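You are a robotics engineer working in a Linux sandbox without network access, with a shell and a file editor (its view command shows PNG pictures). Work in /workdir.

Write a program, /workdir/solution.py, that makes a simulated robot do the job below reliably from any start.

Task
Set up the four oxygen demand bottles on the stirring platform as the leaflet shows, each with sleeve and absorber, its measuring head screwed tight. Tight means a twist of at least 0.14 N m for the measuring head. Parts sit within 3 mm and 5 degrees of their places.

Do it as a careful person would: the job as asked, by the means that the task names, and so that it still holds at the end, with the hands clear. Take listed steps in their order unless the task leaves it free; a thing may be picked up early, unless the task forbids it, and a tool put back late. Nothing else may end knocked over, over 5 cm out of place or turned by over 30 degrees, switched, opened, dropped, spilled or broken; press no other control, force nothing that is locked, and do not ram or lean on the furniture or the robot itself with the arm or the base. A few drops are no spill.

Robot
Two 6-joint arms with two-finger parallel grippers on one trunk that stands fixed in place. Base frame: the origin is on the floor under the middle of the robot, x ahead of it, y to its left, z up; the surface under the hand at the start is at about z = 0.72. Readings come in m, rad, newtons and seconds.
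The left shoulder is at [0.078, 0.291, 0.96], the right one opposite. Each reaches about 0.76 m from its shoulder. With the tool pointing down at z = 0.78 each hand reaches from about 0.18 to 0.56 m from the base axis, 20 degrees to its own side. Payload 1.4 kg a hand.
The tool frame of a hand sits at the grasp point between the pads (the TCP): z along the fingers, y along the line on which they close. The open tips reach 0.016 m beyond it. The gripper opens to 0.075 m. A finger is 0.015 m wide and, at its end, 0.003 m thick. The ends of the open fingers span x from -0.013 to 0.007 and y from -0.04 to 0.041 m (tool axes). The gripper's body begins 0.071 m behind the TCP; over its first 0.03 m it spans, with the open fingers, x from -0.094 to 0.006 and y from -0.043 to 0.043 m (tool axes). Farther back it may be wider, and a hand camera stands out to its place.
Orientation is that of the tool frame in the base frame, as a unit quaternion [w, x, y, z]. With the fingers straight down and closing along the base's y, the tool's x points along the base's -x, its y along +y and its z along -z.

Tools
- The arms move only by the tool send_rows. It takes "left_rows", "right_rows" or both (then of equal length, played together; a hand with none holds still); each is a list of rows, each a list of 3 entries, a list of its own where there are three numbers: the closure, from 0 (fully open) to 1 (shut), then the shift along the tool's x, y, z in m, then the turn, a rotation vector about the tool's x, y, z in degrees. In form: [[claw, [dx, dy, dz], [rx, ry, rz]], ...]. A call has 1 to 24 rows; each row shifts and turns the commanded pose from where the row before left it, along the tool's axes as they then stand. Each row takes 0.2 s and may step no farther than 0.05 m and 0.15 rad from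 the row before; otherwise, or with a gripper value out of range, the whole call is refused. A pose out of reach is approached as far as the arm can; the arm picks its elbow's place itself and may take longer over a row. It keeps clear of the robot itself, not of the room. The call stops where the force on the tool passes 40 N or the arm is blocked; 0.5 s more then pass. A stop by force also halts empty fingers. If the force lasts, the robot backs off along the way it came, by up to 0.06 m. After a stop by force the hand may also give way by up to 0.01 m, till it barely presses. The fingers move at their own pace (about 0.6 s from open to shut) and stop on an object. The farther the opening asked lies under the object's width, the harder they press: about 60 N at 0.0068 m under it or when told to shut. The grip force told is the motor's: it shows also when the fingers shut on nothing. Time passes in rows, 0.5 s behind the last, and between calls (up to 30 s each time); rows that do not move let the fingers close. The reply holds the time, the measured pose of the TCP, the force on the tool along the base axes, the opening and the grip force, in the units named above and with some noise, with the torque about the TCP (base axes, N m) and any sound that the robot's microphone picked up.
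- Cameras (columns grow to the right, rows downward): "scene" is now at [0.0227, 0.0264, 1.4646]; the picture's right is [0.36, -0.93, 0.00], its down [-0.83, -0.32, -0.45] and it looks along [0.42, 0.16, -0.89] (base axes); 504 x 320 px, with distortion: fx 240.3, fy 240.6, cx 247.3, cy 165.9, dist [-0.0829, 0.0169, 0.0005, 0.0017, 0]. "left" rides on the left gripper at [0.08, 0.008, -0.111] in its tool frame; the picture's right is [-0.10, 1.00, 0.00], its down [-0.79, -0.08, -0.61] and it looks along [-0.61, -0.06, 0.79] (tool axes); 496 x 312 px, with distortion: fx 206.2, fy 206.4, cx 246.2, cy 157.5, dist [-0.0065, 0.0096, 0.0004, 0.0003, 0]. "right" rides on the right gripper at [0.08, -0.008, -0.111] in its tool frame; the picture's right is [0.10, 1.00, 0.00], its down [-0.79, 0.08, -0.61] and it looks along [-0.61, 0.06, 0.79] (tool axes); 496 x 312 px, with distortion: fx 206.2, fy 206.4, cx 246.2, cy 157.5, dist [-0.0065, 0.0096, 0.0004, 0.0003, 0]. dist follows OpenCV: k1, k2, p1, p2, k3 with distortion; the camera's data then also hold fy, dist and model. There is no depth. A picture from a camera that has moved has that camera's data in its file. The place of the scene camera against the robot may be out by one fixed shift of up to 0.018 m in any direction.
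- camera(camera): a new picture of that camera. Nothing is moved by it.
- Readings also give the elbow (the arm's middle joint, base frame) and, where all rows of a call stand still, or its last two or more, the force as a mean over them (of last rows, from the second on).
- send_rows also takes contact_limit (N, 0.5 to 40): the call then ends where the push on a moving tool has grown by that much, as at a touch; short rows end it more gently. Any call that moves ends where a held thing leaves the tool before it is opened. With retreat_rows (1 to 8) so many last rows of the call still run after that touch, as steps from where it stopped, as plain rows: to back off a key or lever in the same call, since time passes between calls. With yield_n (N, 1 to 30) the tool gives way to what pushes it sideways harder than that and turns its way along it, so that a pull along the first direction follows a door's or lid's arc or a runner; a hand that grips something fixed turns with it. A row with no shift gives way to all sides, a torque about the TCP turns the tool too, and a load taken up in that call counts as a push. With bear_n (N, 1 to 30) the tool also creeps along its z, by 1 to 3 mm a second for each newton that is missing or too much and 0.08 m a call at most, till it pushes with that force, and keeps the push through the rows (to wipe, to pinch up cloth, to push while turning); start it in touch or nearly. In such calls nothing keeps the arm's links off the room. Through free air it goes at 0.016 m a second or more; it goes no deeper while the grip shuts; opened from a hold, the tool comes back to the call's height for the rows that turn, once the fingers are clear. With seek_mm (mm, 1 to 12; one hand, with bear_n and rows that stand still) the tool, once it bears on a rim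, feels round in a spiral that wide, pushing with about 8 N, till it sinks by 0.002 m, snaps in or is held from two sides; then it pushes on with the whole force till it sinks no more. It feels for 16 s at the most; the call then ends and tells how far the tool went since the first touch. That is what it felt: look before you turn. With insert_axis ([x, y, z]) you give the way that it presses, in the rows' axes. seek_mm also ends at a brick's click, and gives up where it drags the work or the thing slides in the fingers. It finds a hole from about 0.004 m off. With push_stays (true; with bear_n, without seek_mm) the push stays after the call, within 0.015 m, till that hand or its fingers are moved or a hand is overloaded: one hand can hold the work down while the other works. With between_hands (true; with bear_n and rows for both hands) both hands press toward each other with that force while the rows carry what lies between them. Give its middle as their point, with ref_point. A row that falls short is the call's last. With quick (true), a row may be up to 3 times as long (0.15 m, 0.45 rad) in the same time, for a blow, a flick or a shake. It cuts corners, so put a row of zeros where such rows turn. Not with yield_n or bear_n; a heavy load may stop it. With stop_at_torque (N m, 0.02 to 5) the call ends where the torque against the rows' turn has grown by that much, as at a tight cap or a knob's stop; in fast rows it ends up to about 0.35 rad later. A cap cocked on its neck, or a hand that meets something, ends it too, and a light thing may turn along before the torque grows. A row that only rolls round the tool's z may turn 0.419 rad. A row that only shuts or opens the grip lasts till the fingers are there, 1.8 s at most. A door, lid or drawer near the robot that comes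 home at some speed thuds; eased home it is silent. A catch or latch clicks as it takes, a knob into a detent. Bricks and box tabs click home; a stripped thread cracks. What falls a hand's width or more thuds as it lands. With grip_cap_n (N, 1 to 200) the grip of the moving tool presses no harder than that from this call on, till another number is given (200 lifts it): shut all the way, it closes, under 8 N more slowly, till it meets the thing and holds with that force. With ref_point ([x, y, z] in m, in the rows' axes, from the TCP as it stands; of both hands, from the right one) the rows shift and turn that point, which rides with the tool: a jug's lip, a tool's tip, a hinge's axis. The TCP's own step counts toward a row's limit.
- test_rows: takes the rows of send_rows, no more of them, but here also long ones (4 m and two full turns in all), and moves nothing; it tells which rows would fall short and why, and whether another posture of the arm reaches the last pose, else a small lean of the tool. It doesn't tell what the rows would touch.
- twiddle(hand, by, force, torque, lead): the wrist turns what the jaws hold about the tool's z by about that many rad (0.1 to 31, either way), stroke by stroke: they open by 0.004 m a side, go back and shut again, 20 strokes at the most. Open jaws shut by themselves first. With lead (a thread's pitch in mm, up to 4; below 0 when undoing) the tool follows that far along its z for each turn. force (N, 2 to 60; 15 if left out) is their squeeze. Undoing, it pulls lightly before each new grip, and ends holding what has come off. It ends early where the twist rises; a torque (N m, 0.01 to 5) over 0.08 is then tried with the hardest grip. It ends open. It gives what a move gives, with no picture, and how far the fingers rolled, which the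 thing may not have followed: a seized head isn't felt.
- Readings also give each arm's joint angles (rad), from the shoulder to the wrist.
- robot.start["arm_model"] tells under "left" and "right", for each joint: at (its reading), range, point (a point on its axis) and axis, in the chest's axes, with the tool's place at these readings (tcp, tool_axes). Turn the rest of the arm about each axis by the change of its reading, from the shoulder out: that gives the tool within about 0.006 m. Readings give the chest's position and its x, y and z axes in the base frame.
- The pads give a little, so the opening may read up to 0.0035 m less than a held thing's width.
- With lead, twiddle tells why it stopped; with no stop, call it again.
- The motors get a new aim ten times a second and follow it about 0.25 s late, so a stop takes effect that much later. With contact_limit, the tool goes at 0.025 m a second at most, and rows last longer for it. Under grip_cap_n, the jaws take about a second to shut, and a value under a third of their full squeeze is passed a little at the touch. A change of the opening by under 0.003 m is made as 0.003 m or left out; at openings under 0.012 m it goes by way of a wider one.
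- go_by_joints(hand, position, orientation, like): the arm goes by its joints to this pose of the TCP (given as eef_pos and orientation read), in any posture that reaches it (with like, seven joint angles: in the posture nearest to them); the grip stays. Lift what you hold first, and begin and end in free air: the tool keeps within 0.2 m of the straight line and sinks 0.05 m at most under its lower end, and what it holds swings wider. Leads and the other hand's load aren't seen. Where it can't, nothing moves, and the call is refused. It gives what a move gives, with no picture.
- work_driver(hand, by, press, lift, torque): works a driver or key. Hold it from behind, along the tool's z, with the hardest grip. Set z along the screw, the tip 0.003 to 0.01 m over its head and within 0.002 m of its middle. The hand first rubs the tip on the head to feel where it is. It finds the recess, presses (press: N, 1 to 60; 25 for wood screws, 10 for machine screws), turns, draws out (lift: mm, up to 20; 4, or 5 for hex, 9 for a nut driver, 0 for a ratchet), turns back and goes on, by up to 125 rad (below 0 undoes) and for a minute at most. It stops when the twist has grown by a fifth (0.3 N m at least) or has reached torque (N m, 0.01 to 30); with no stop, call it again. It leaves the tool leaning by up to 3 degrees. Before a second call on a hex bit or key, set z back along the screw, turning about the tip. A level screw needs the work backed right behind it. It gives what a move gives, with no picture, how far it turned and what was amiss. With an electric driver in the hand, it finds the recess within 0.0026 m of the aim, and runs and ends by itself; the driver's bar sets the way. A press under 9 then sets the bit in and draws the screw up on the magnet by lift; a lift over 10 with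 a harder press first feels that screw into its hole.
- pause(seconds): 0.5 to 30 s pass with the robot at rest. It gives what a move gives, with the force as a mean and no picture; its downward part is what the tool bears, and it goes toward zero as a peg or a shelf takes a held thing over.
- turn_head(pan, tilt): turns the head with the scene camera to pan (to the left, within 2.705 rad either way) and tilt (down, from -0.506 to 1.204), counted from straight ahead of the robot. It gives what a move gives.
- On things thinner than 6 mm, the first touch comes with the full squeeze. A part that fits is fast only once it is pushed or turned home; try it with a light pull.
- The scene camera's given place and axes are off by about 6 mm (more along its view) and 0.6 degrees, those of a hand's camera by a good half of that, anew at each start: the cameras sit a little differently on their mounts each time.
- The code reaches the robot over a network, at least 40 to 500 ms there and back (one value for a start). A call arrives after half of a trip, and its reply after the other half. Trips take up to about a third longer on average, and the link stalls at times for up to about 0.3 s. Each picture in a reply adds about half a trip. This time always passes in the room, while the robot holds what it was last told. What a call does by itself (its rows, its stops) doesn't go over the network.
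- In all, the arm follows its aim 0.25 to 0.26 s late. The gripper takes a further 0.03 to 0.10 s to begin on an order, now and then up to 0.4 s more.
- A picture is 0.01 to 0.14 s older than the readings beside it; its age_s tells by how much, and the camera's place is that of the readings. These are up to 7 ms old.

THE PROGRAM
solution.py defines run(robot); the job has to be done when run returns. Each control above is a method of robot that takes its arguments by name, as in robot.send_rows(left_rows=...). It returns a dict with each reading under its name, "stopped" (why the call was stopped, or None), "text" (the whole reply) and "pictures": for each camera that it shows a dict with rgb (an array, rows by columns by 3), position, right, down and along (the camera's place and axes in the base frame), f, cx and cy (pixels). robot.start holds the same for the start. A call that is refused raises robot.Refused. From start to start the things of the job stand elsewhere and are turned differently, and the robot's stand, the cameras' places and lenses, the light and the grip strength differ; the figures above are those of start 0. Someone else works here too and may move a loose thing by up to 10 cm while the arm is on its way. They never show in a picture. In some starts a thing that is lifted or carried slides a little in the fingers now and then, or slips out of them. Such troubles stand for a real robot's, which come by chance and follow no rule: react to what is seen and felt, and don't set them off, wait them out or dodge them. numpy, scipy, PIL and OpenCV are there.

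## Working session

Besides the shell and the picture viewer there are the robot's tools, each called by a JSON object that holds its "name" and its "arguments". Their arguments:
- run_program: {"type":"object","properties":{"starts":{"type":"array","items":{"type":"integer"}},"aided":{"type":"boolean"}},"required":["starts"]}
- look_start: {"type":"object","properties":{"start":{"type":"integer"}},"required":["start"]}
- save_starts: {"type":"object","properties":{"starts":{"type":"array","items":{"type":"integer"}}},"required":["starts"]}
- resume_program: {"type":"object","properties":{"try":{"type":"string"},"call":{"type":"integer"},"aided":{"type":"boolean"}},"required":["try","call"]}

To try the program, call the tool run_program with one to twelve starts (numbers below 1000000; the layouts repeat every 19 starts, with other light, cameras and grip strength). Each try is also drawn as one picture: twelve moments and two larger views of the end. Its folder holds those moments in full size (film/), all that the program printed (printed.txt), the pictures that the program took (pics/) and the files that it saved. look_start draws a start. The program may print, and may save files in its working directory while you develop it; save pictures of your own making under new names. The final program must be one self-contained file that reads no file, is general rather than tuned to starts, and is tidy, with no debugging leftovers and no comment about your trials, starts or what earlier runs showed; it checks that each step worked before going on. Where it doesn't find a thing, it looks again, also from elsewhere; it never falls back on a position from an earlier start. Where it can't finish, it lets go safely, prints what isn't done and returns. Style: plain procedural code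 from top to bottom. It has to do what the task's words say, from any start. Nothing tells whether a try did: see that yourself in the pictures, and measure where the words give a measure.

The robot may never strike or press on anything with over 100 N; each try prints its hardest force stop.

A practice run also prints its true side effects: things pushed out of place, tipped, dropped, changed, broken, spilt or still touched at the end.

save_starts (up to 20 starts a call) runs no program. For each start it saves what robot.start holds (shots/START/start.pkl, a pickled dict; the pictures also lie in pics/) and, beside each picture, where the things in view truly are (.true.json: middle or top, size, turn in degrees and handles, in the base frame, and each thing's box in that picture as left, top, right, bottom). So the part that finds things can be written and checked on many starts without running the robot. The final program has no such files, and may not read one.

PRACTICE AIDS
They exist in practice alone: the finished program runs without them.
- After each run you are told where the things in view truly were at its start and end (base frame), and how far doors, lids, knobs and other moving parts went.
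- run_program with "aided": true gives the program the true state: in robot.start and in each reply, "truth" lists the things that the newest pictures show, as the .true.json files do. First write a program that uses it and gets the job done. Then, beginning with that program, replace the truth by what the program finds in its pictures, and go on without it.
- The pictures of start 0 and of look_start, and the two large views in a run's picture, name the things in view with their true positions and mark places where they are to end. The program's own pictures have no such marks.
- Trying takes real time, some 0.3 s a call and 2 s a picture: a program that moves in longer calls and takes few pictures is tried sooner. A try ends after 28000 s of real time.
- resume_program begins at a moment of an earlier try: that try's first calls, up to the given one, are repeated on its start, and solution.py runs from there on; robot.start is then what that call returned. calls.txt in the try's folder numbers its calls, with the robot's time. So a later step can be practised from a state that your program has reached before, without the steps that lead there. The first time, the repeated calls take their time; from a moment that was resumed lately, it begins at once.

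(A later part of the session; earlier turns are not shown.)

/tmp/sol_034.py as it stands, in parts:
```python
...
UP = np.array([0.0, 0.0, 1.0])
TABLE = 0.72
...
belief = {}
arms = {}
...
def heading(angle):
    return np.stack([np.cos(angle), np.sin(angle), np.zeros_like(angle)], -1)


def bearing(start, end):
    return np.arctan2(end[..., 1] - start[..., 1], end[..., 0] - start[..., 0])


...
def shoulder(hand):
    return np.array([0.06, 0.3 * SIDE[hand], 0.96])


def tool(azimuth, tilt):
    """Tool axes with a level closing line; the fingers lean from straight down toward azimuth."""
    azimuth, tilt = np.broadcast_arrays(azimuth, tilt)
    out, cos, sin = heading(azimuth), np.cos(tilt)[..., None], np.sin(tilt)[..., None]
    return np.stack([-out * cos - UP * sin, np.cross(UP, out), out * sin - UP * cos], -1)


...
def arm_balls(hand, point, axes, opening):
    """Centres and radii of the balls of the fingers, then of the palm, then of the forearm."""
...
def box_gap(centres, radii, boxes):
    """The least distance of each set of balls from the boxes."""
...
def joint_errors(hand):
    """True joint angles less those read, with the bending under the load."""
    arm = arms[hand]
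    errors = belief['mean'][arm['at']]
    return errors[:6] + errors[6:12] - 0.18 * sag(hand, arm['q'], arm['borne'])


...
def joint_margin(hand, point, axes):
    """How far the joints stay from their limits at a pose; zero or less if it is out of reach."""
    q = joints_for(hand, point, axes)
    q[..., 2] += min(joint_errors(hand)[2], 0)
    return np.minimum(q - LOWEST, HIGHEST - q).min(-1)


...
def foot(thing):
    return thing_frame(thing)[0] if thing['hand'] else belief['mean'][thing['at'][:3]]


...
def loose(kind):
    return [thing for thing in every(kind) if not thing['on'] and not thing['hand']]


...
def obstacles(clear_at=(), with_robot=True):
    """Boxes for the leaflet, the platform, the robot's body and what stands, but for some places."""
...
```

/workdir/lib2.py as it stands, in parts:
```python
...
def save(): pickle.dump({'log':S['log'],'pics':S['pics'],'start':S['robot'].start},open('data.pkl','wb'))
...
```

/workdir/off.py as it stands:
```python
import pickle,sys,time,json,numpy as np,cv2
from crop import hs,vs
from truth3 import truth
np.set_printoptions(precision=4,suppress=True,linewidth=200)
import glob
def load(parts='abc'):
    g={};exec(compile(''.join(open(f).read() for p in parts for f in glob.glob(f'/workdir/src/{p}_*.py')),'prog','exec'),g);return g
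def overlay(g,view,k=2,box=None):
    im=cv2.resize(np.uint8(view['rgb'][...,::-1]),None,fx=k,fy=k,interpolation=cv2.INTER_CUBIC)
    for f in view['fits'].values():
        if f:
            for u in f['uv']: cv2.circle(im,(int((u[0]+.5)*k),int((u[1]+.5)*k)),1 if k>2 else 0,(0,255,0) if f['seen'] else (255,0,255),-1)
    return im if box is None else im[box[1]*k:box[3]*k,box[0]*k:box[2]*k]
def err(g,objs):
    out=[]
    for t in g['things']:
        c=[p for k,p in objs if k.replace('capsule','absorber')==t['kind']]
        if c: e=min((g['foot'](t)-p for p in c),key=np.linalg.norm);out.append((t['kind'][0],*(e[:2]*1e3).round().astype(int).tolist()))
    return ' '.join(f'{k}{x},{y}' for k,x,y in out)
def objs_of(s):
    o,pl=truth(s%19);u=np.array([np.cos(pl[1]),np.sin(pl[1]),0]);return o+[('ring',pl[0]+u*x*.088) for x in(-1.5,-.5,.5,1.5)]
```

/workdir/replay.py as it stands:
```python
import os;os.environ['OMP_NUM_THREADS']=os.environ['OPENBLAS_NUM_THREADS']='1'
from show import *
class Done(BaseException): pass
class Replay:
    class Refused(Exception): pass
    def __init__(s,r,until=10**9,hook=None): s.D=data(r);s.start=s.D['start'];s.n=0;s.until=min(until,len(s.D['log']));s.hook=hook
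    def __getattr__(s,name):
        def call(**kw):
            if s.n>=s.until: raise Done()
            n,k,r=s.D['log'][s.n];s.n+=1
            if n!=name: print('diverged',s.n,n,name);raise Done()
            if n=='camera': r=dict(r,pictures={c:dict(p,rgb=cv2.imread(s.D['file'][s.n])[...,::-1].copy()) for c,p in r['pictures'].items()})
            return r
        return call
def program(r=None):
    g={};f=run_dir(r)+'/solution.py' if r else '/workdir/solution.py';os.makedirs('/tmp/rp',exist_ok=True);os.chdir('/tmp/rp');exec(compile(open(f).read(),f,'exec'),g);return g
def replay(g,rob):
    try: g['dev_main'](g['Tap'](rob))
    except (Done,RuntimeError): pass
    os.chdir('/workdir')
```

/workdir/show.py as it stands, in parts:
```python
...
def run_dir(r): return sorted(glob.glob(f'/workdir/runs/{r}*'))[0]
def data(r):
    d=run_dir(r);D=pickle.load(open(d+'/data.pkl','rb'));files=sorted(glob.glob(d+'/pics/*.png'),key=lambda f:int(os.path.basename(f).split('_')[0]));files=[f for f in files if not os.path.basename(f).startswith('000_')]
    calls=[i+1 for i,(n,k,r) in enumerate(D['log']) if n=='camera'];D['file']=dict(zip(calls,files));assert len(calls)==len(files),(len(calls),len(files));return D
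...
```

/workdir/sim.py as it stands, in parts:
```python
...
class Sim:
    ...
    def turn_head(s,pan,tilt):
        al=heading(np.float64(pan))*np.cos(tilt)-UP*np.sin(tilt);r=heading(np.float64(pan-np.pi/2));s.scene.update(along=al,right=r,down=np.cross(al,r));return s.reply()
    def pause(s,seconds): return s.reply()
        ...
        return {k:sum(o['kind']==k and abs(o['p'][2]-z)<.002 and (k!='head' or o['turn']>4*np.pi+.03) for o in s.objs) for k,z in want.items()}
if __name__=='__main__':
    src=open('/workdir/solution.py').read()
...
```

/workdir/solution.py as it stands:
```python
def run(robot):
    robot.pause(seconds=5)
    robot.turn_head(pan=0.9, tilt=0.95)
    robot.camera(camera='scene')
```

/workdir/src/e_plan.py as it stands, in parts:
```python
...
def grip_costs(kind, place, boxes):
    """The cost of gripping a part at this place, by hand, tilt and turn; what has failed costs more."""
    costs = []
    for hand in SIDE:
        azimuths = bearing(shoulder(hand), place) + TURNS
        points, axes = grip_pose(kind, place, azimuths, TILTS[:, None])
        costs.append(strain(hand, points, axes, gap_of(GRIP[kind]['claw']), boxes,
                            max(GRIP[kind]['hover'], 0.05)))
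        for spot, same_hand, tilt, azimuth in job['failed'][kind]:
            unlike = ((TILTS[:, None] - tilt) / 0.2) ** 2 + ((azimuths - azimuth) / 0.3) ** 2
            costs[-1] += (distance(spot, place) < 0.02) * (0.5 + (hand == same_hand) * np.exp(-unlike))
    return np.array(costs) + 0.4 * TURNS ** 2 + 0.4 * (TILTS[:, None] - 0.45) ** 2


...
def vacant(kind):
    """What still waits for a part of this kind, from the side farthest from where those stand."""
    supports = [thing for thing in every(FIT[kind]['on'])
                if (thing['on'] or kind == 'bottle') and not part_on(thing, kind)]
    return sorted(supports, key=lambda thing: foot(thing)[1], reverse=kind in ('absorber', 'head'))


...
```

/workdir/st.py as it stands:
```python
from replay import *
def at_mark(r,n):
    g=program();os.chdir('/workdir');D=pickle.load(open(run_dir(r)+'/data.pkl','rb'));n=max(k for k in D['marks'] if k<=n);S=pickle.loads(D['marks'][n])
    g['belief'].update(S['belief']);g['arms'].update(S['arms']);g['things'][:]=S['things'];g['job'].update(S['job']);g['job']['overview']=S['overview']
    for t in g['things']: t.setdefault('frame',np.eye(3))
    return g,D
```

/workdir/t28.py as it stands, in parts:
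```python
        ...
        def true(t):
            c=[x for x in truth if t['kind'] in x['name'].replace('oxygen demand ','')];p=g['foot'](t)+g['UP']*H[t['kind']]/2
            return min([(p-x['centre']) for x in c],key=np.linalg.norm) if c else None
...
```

View /workdir/v/x1.png

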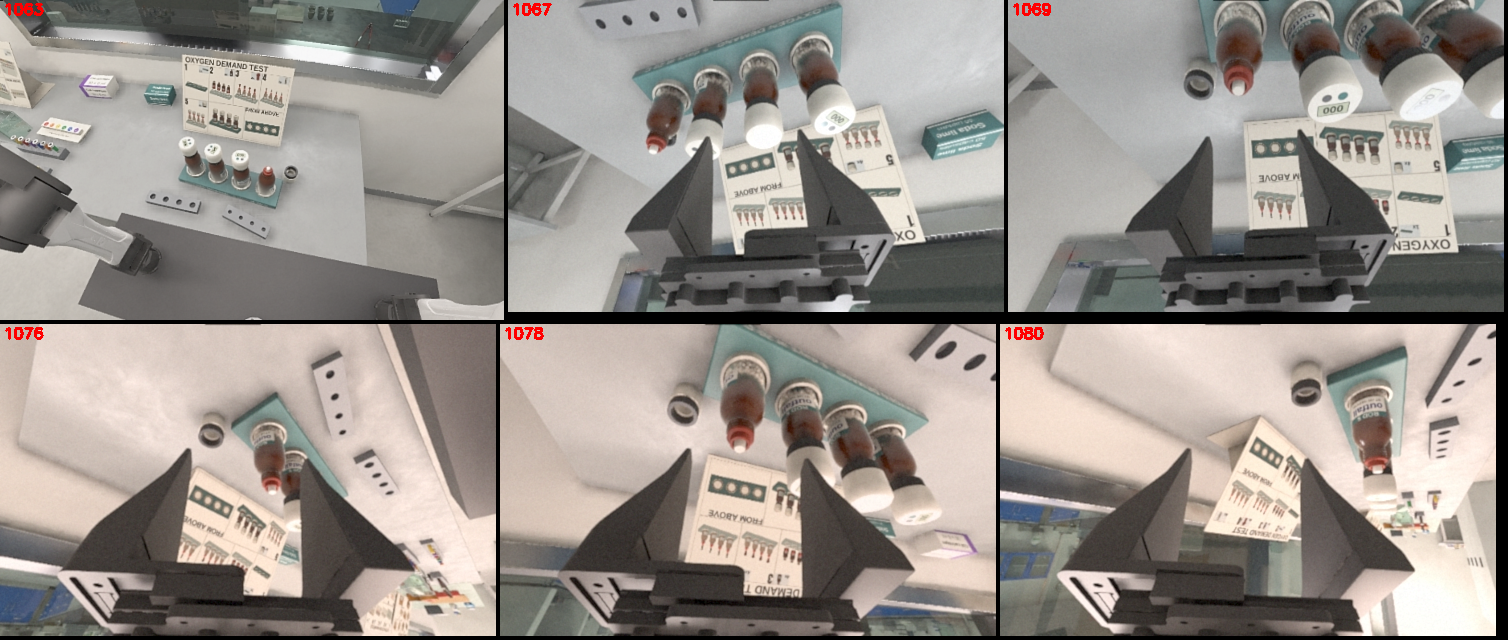

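View /workdir/v/x.png

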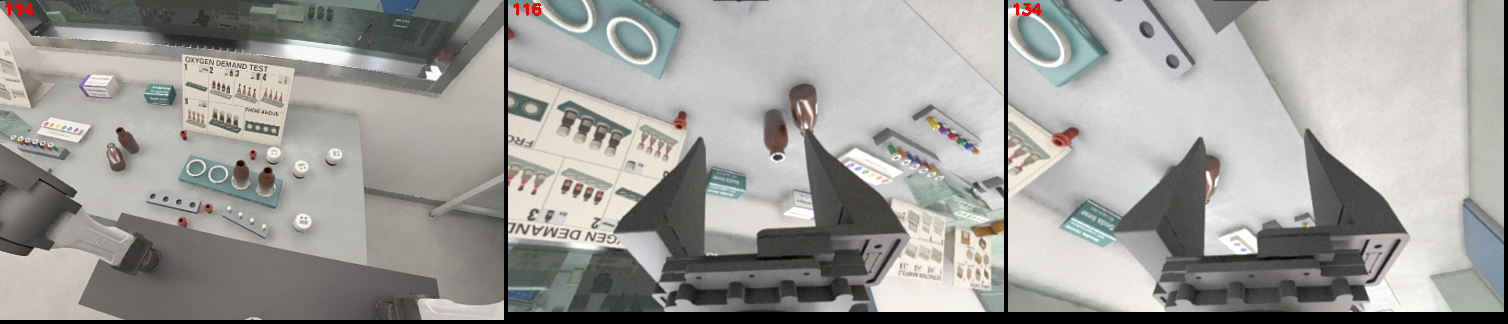

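```bash
cd /workdir && cp /tmp/sol_034.py solution.py && cat > t36.py <<'E'
from st import *
for r in ('030_start2013','034_start2013'):
    D=pickle.load(open(run_dir(r)+'/data.pkl','rb'))
    print([t['centre'] for t in D['start']['truth'] if 'head' in t['name']])
g,D=at_mark('034_start2013',99999)
globals().update(g)
h=loose('head')[0]; p=foot(h); print(p, np.degrees(joint_errors('right')).round(1), belief['mean'][arms['right']['at']][12:])
for st in (0.038,0.046):
  for short in (0,0.008):
    for t in (45,50,55,60,65,70):
        az=bearing(shoulder('right'),p); ax=tool(az,np.radians(t)); pt=p+UP*st-heading(az)*short
        c,rr=arm_balls('right',pt,ax,0.075)
        print(st,short,t,[round(float(joint_margin('right',pt+UP*z,ax)),3) for z in (0,0.05)], round(((c[:,2]-rr).min()-TABLE)*1e3), round(box_gap(c,rr,obstacles([p]))*1e3), end=' | ')
    print()
E
python3 t36.py; N=1 K=1.5 C=1 python3 show.py 034_start2013 4
```

```text
[[0.524, -0.122, 0.747], [0.629, -0.144, 0.747], [0.698, 0.003, 0.747], [0.787, -0.111, 0.747]]
[[0.524, -0.122, 0.747], [0.629, -0.144, 0.747], [0.698, 0.003, 0.747], [0.787, -0.111, 0.747]]
[ 0.7778 -0.1212  0.7196] [-0.9  0.6  0.4 -0.4 -1.5  2.1] [ 0.0024  0.0011 -0.0019 -0.0076 -0.009   0.0038]
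0.038 0 45 [-0.006, -0.006] 25 140 | 0.038 0 50 [-0.006, -0.006] 25 137 | 0.038 0 55 [-0.006, -0.006] 20 134 | 0.038 0 60 [-0.006, -0.006] 7 130 | 0.038 0 65 [-0.006, -0.006] -5 126 | 0.038 0 70 [-0.006, -0.006] -17 122 | 
0.038 0.008 45 [-0.006, -0.006] 25 140 | 0.038 0.008 50 [-0.006, -0.006] 25 137 | 0.038 0.008 55 [-0.006, -0.006] 20 134 | 0.038 0.008 60 [-0.006, -0.006] 7 130 | 0.038 0.008 65 [-0.006, -0.006] -5 126 | 0.038 0.008 70 [-0.006, -0.006] -17 129 | 
0.046 0 45 [-0.006, -0.006] 33 142 | 0.046 0 50 [-0.006, -0.006] 33 139 | 0.046 0 55 [-0.006, -0.006] 28 136 | 0.046 0 60 [-0.006, -0.006] 15 132 | 0.046 0 65 [-0.006, -0.006] 3 128 | 0.046 0 70 [-0.006, -0.006] -9 124 | 
0.046 0.008 45 [-0.006, -0.006] 33 142 | 0.046 0.008 50 [-0.006, -0.006] 33 139 | 0.046 0.008 55 [-0.006, -0.006] 28 136 | 0.046 0.008 60 [-0.006, -0.006] 15 132 | 0.046 0.008 65 [-0.006, -0.006] 3 128 | 0.046 0.008 70 [-0.006, -0.006] -9 133 | 
```

```bash
cd /workdir && cat > t37.py <<'E'
import glob, json, numpy as np, os, pickle
rows={}
def add(n,truth):
    out={}
    for t in truth:
        k=[k for k in('bottle','sleeve','capsule','head') if k in t['name']]
        if k:
            d=min(np.hypot(t['centre'][0]-0.06,t['centre'][1]-s*0.3) for s in(1,-1))
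            out[k[0]]=max(out.get(k[0],0),d)
    rows.setdefault(n%19,{})[n]=out
for d in glob.glob('shots/*'):
    n=int(os.path.basename(d)); f=glob.glob(d+'/pics/*scene*.true.json')
    j=json.load(open(f[0])); add(n,j if isinstance(j,list) else j['things'])
for l in sorted(rows):
    print(l,len(rows[l]),{k:(round(min(r.get(k,0) for r in rows[l].values()),3),round(max(r.get(k,0) for r in rows[l].values()),3)) for k in('bottle','sleeve','capsule','head')})
E
python3 t37.py | sed 's/np.float64//g; s/[()]//g'
```

```text
0 1 {'bottle': 0.651, 0.651, 'sleeve': 0.552, 0.552, 'capsule': 0.46, 0.46, 'head': 0.702, 0.702}
1 1 {'bottle': 0.587, 0.587, 'sleeve': 0.475, 0.475, 'capsule': 0.384, 0.384, 'head': 0.602, 0.602}
2 1 {'bottle': 0.747, 0.747, 'sleeve': 0.639, 0.639, 'capsule': 0.496, 0.496, 'head': 0.663, 0.663}
3 1 {'bottle': 0.64, 0.64, 'sleeve': 0.51, 0.51, 'capsule': 0.417, 0.417, 'head': 0.656, 0.656}
4 1 {'bottle': 0.541, 0.541, 'sleeve': 0.303, 0.303, 'capsule': 0.369, 0.369, 'head': 0.488, 0.488}
5 1 {'bottle': 0.66, 0.66, 'sleeve': 0.614, 0.614, 'capsule': 0.397, 0.397, 'head': 0.551, 0.551}
6 1 {'bottle': 0.669, 0.669, 'sleeve': 0.448, 0.448, 'capsule': 0.437, 0.437, 'head': 0.616, 0.616}
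7 1 {'bottle': 0.608, 0.608, 'sleeve': 0.53, 0.53, 'capsule': 0.365, 0.365, 'head': 0.539, 0.539}
8 1 {'bottle': 0.607, 0.607, 'sleeve': 0.308, 0.308, 'capsule': 0.36, 0.36, 'head': 0.398, 0.398}
9 1 {'bottle': 0.704, 0.704, 'sleeve': 0.591, 0.591, 'capsule': 0.498, 0.498, 'head': 0.695, 0.695}
10 1 {'bottle': 0.551, 0.551, 'sleeve': 0.333, 0.333, 'capsule': 0.363, 0.363, 'head': 0.488, 0.488}
11 1 {'bottle': 0.536, 0.536, 'sleeve': 0.617, 0.617, 'capsule': 0.337, 0.337, 'head': 0.523, 0.523}
12 1 {'bottle': 0.646, 0.646, 'sleeve': 0.539, 0.539, 'capsule': 0.371, 0.371, 'head': 0.562, 0.562}
13 1 {'bottle': 0.612, 0.612, 'sleeve': 0.499, 0.499, 'capsule': 0.33, 0.33, 'head': 0.533, 0.533}
14 1 {'bottle': 0.559, 0.559, 'sleeve': 0.471, 0.471, 'capsule': 0.337, 0.337, 'head': 0.491, 0.491}
15 1 {'bottle': 0.71, 0.71, 'sleeve': 0.494, 0.494, 'capsule': 0.391, 0.391, 'head': 0.624, 0.624}
16 1 {'bottle': 0.511, 0.511, 'sleeve': 0.517, 0.517, 'capsule': 0.384, 0.384, 'head': 0.662, 0.662}
17 1 {'bottle': 0.452, 0.452, 'sleeve': 0.306, 0.306, 'capsule': 0.354, 0.354, 'head': 0.495, 0.495}
18 1 {'bottle': 0.327, 0.327, 'sleeve': 0.445, 0.445, 'capsule': 0.487, 0.487, 'head': 0.704, 0.704}
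```

{"name": "save_starts", "arguments": {"starts": [3802,3821,3840,3859,3878,3897,3818,3837,3856,3875,3894,3800,3819,3838,3809,3828,3847,3815,3834,3853]}}

```text
shots/3802: start.pkl, pics/000_scene.true.json, pics/000_right.true.json, pics/000_left.true.json
shots/3821: start.pkl, pics/000_scene.true.json, pics/000_right.true.json, pics/000_left.true.json
shots/3840: start.pkl, pics/000_scene.true.json, pics/000_right.true.json, pics/000_left.true.json
shots/3859: start.pkl, pics/000_scene.true.json, pics/000_right.true.json, pics/000_left.true.json
shots/3878: start.pkl, pics/000_scene.true.json, pics/000_right.true.json, pics/000_left.true.json
shots/3897: start.pkl, pics/000_scene.true.json, pics/000_right.true.json, pics/000_left.true.json
shots/3818: start.pkl, pics/000_scene.true.json, pics/000_right.true.json, pics/000_left.true.json
shots/3837: start.pkl, pics/000_scene.true.json, pics/000_right.true.json, pics/000_left.true.json
shots/3856: start.pkl, pics/000_scene.true.json, pics/000_right.true.json, pics/000_left.true.json
shots/3875: start.pkl, pics/000_scene.true.json, pics/000_right.true.json, pics/000_left.true.json
shots/3894: start.pkl, pics/000_scene.true.json, pics/000_right.true.json, pics/000_left.true.json
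shots/3800: start.pkl, pics/000_scene.true.json, pics/000_right.true.json, pics/000_left.true.json
shots/3819: start.pkl, pics/000_scene.true.json, pics/000_right.true.json, pics/000_left.true.json
shots/3838: start.pkl, pics/000_scene.true.json, pics/000_right.true.json, pics/000_left.true.json
shots/3809: start.pkl, pics/000_scene.true.json, pics/000_right.true.json, pics/000_left.true.json
shots/3828: start.pkl, pics/000_scene.true.json, pics/000_right.true.json, pics/000_left.true.json
shots/3847: start.pkl, pics/000_scene.true.json, pics/000_right.true.json, pics/000_left.true.json
shots/3815: start.pkl, pics/000_scene.true.json, pics/000_right.true.json, pics/000_left.true.json
shots/3834: start.pkl, pics/000_scene.true.json, pics/000_right.true.json, pics/000_left.true.json
shots/3853: start.pkl, pics/000_scene.true.json, pics/000_right.true.json, pics/000_left.true.json
```

```bash
cd /workdir && cat >> t37.py <<'E'
for d in glob.glob('runs/0[23]*/data.pkl'):
    n=int(d.split('start')[1].split('/')[0])
    if n in rows.get(n%19,{}): continue
    t=pickle.load(open(d,'rb'))['start'].get('truth')
    if t and len(t)>12: add(n,t)
print('=====')
for l in sorted(rows):
    s={k:sorted(int(r.get(k,0)*1000) for r in rows[l].values()) for k in('bottle','sleeve','head')}
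    print(l,{k:v for k,v in s.items() if max(v)>660})
E
python3 t37.py | sed -n '/=====/,$p'
```

```text
=====
0 {'head': [701, 701, 701, 701, 701, 701]}
1 {}
2 {'bottle': [612, 747, 747, 747, 747, 747, 747, 747, 747, 747], 'head': [663, 663, 663, 663, 663, 663, 663, 663, 663, 663]}
3 {}
4 {}
5 {}
6 {'bottle': [668, 668, 668]}
7 {}
8 {}
9 {'bottle': [703, 703, 703, 703, 703, 703], 'head': [694, 694, 694, 694, 694, 694]}
10 {}
11 {}
12 {}
13 {}
14 {}
15 {'bottle': [709, 709, 710, 710, 710, 710]}
16 {'head': [662, 662, 662]}
17 {}
18 {'head': [703, 703, 703, 751, 751, 751, 751, 751]}
```

```bash
cd /workdir && cat > t38.py <<'E'
from replay import *
from multiprocessing import Pool
def one(r):
    g=program(r);rob=Replay(r);rows=[]
    def hook(v,_):
        for s in g['every']('sleeve'):
            if s['on'] and g['shows'](v,s) and not g['part_on'](s['on'],'head') and v['fits'][id(s)]['share']>0.4:
                m=g['foot'](s)+g['UP']*0.046
                if any(t['hand'] and g['distance'](g['foot'](t),m)<0.03 for t in g['things']): continue
                a=[t for t in g['every']('absorber') if g['distance'](g['foot'](t),m)<0.01]
                ray=g['unit'](v['eye']-m)
                f=a and v['fits'].get(id(a[0]))
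                rows.append((bool(a),v['camera']=='scene',np.degrees(np.arcsin(ray[2])),np.linalg.norm(v['eye']-m),float(g['sample'](v['maps']['sleeve'],g['pixels'](v,m[None]))[0]),f['score'] if f else -1))
    g['spy']('digest',hook);g['print']=lambda *a,**k:None
    replay(g,rob);return rows
if __name__=='__main__':
    R=np.array(sum(Pool(8).map(one,['034_start%d'%n for n in(2002,2012,2013,2019,2020,2021,2024)]),[]),float)
    np.save('/tmp/t38.npy',R)
    for scene in (0,1):
      for lo,hi in((0,12),(12,20),(20,35),(35,90)):
        for a in (0,1):
            x=R[(R[:,0]==a)&(R[:,1]==scene)&(R[:,2]>=lo)&(R[:,2]<hi)&((R[:,3]<0.3)|(scene>0))]
            if len(x): print('scene'*scene,lo,hi,'filled' if a else 'empty',len(x),np.percentile(x[:,4],[0,2,10,50,90,98,100]).round(2),np.percentile(x[:,5],[2,10,50]).round(2) if a else '')
E
nproc; time python3 t38.py
```

```text
2
 0 12 empty 6 [0.36 0.39 0.52 0.98 0.99 0.99 0.99] 
 0 12 filled 38 [0. 0. 0. 0. 0. 0. 0.] [0.67 0.75 0.88]
 12 20 empty 75 [0.76 0.81 0.89 1.   1.   1.   1.  ] 
 12 20 filled 135 [0. 0. 0. 0. 0. 0. 0.] [0.1  0.68 0.95]
 20 35 empty 275 [0.95 1.   1.   1.   1.   1.   1.  ] 
 20 35 filled 222 [0. 0. 0. 0. 0. 0. 0.] [0.63 0.74 1.01]
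 35 90 empty 52 [1. 1. 1. 1. 1. 1. 1.] 
 35 90 filled 216 [0. 0. 0. 0. 0. 0. 0.] [0.61 0.86 1.07]
scene 35 90 filled 14 [0. 0. 0. 0. 0. 0. 0.] [1.17 1.17 1.17]
real	3m35.077s
user	6m44.854s
sys	0m12.732s
```

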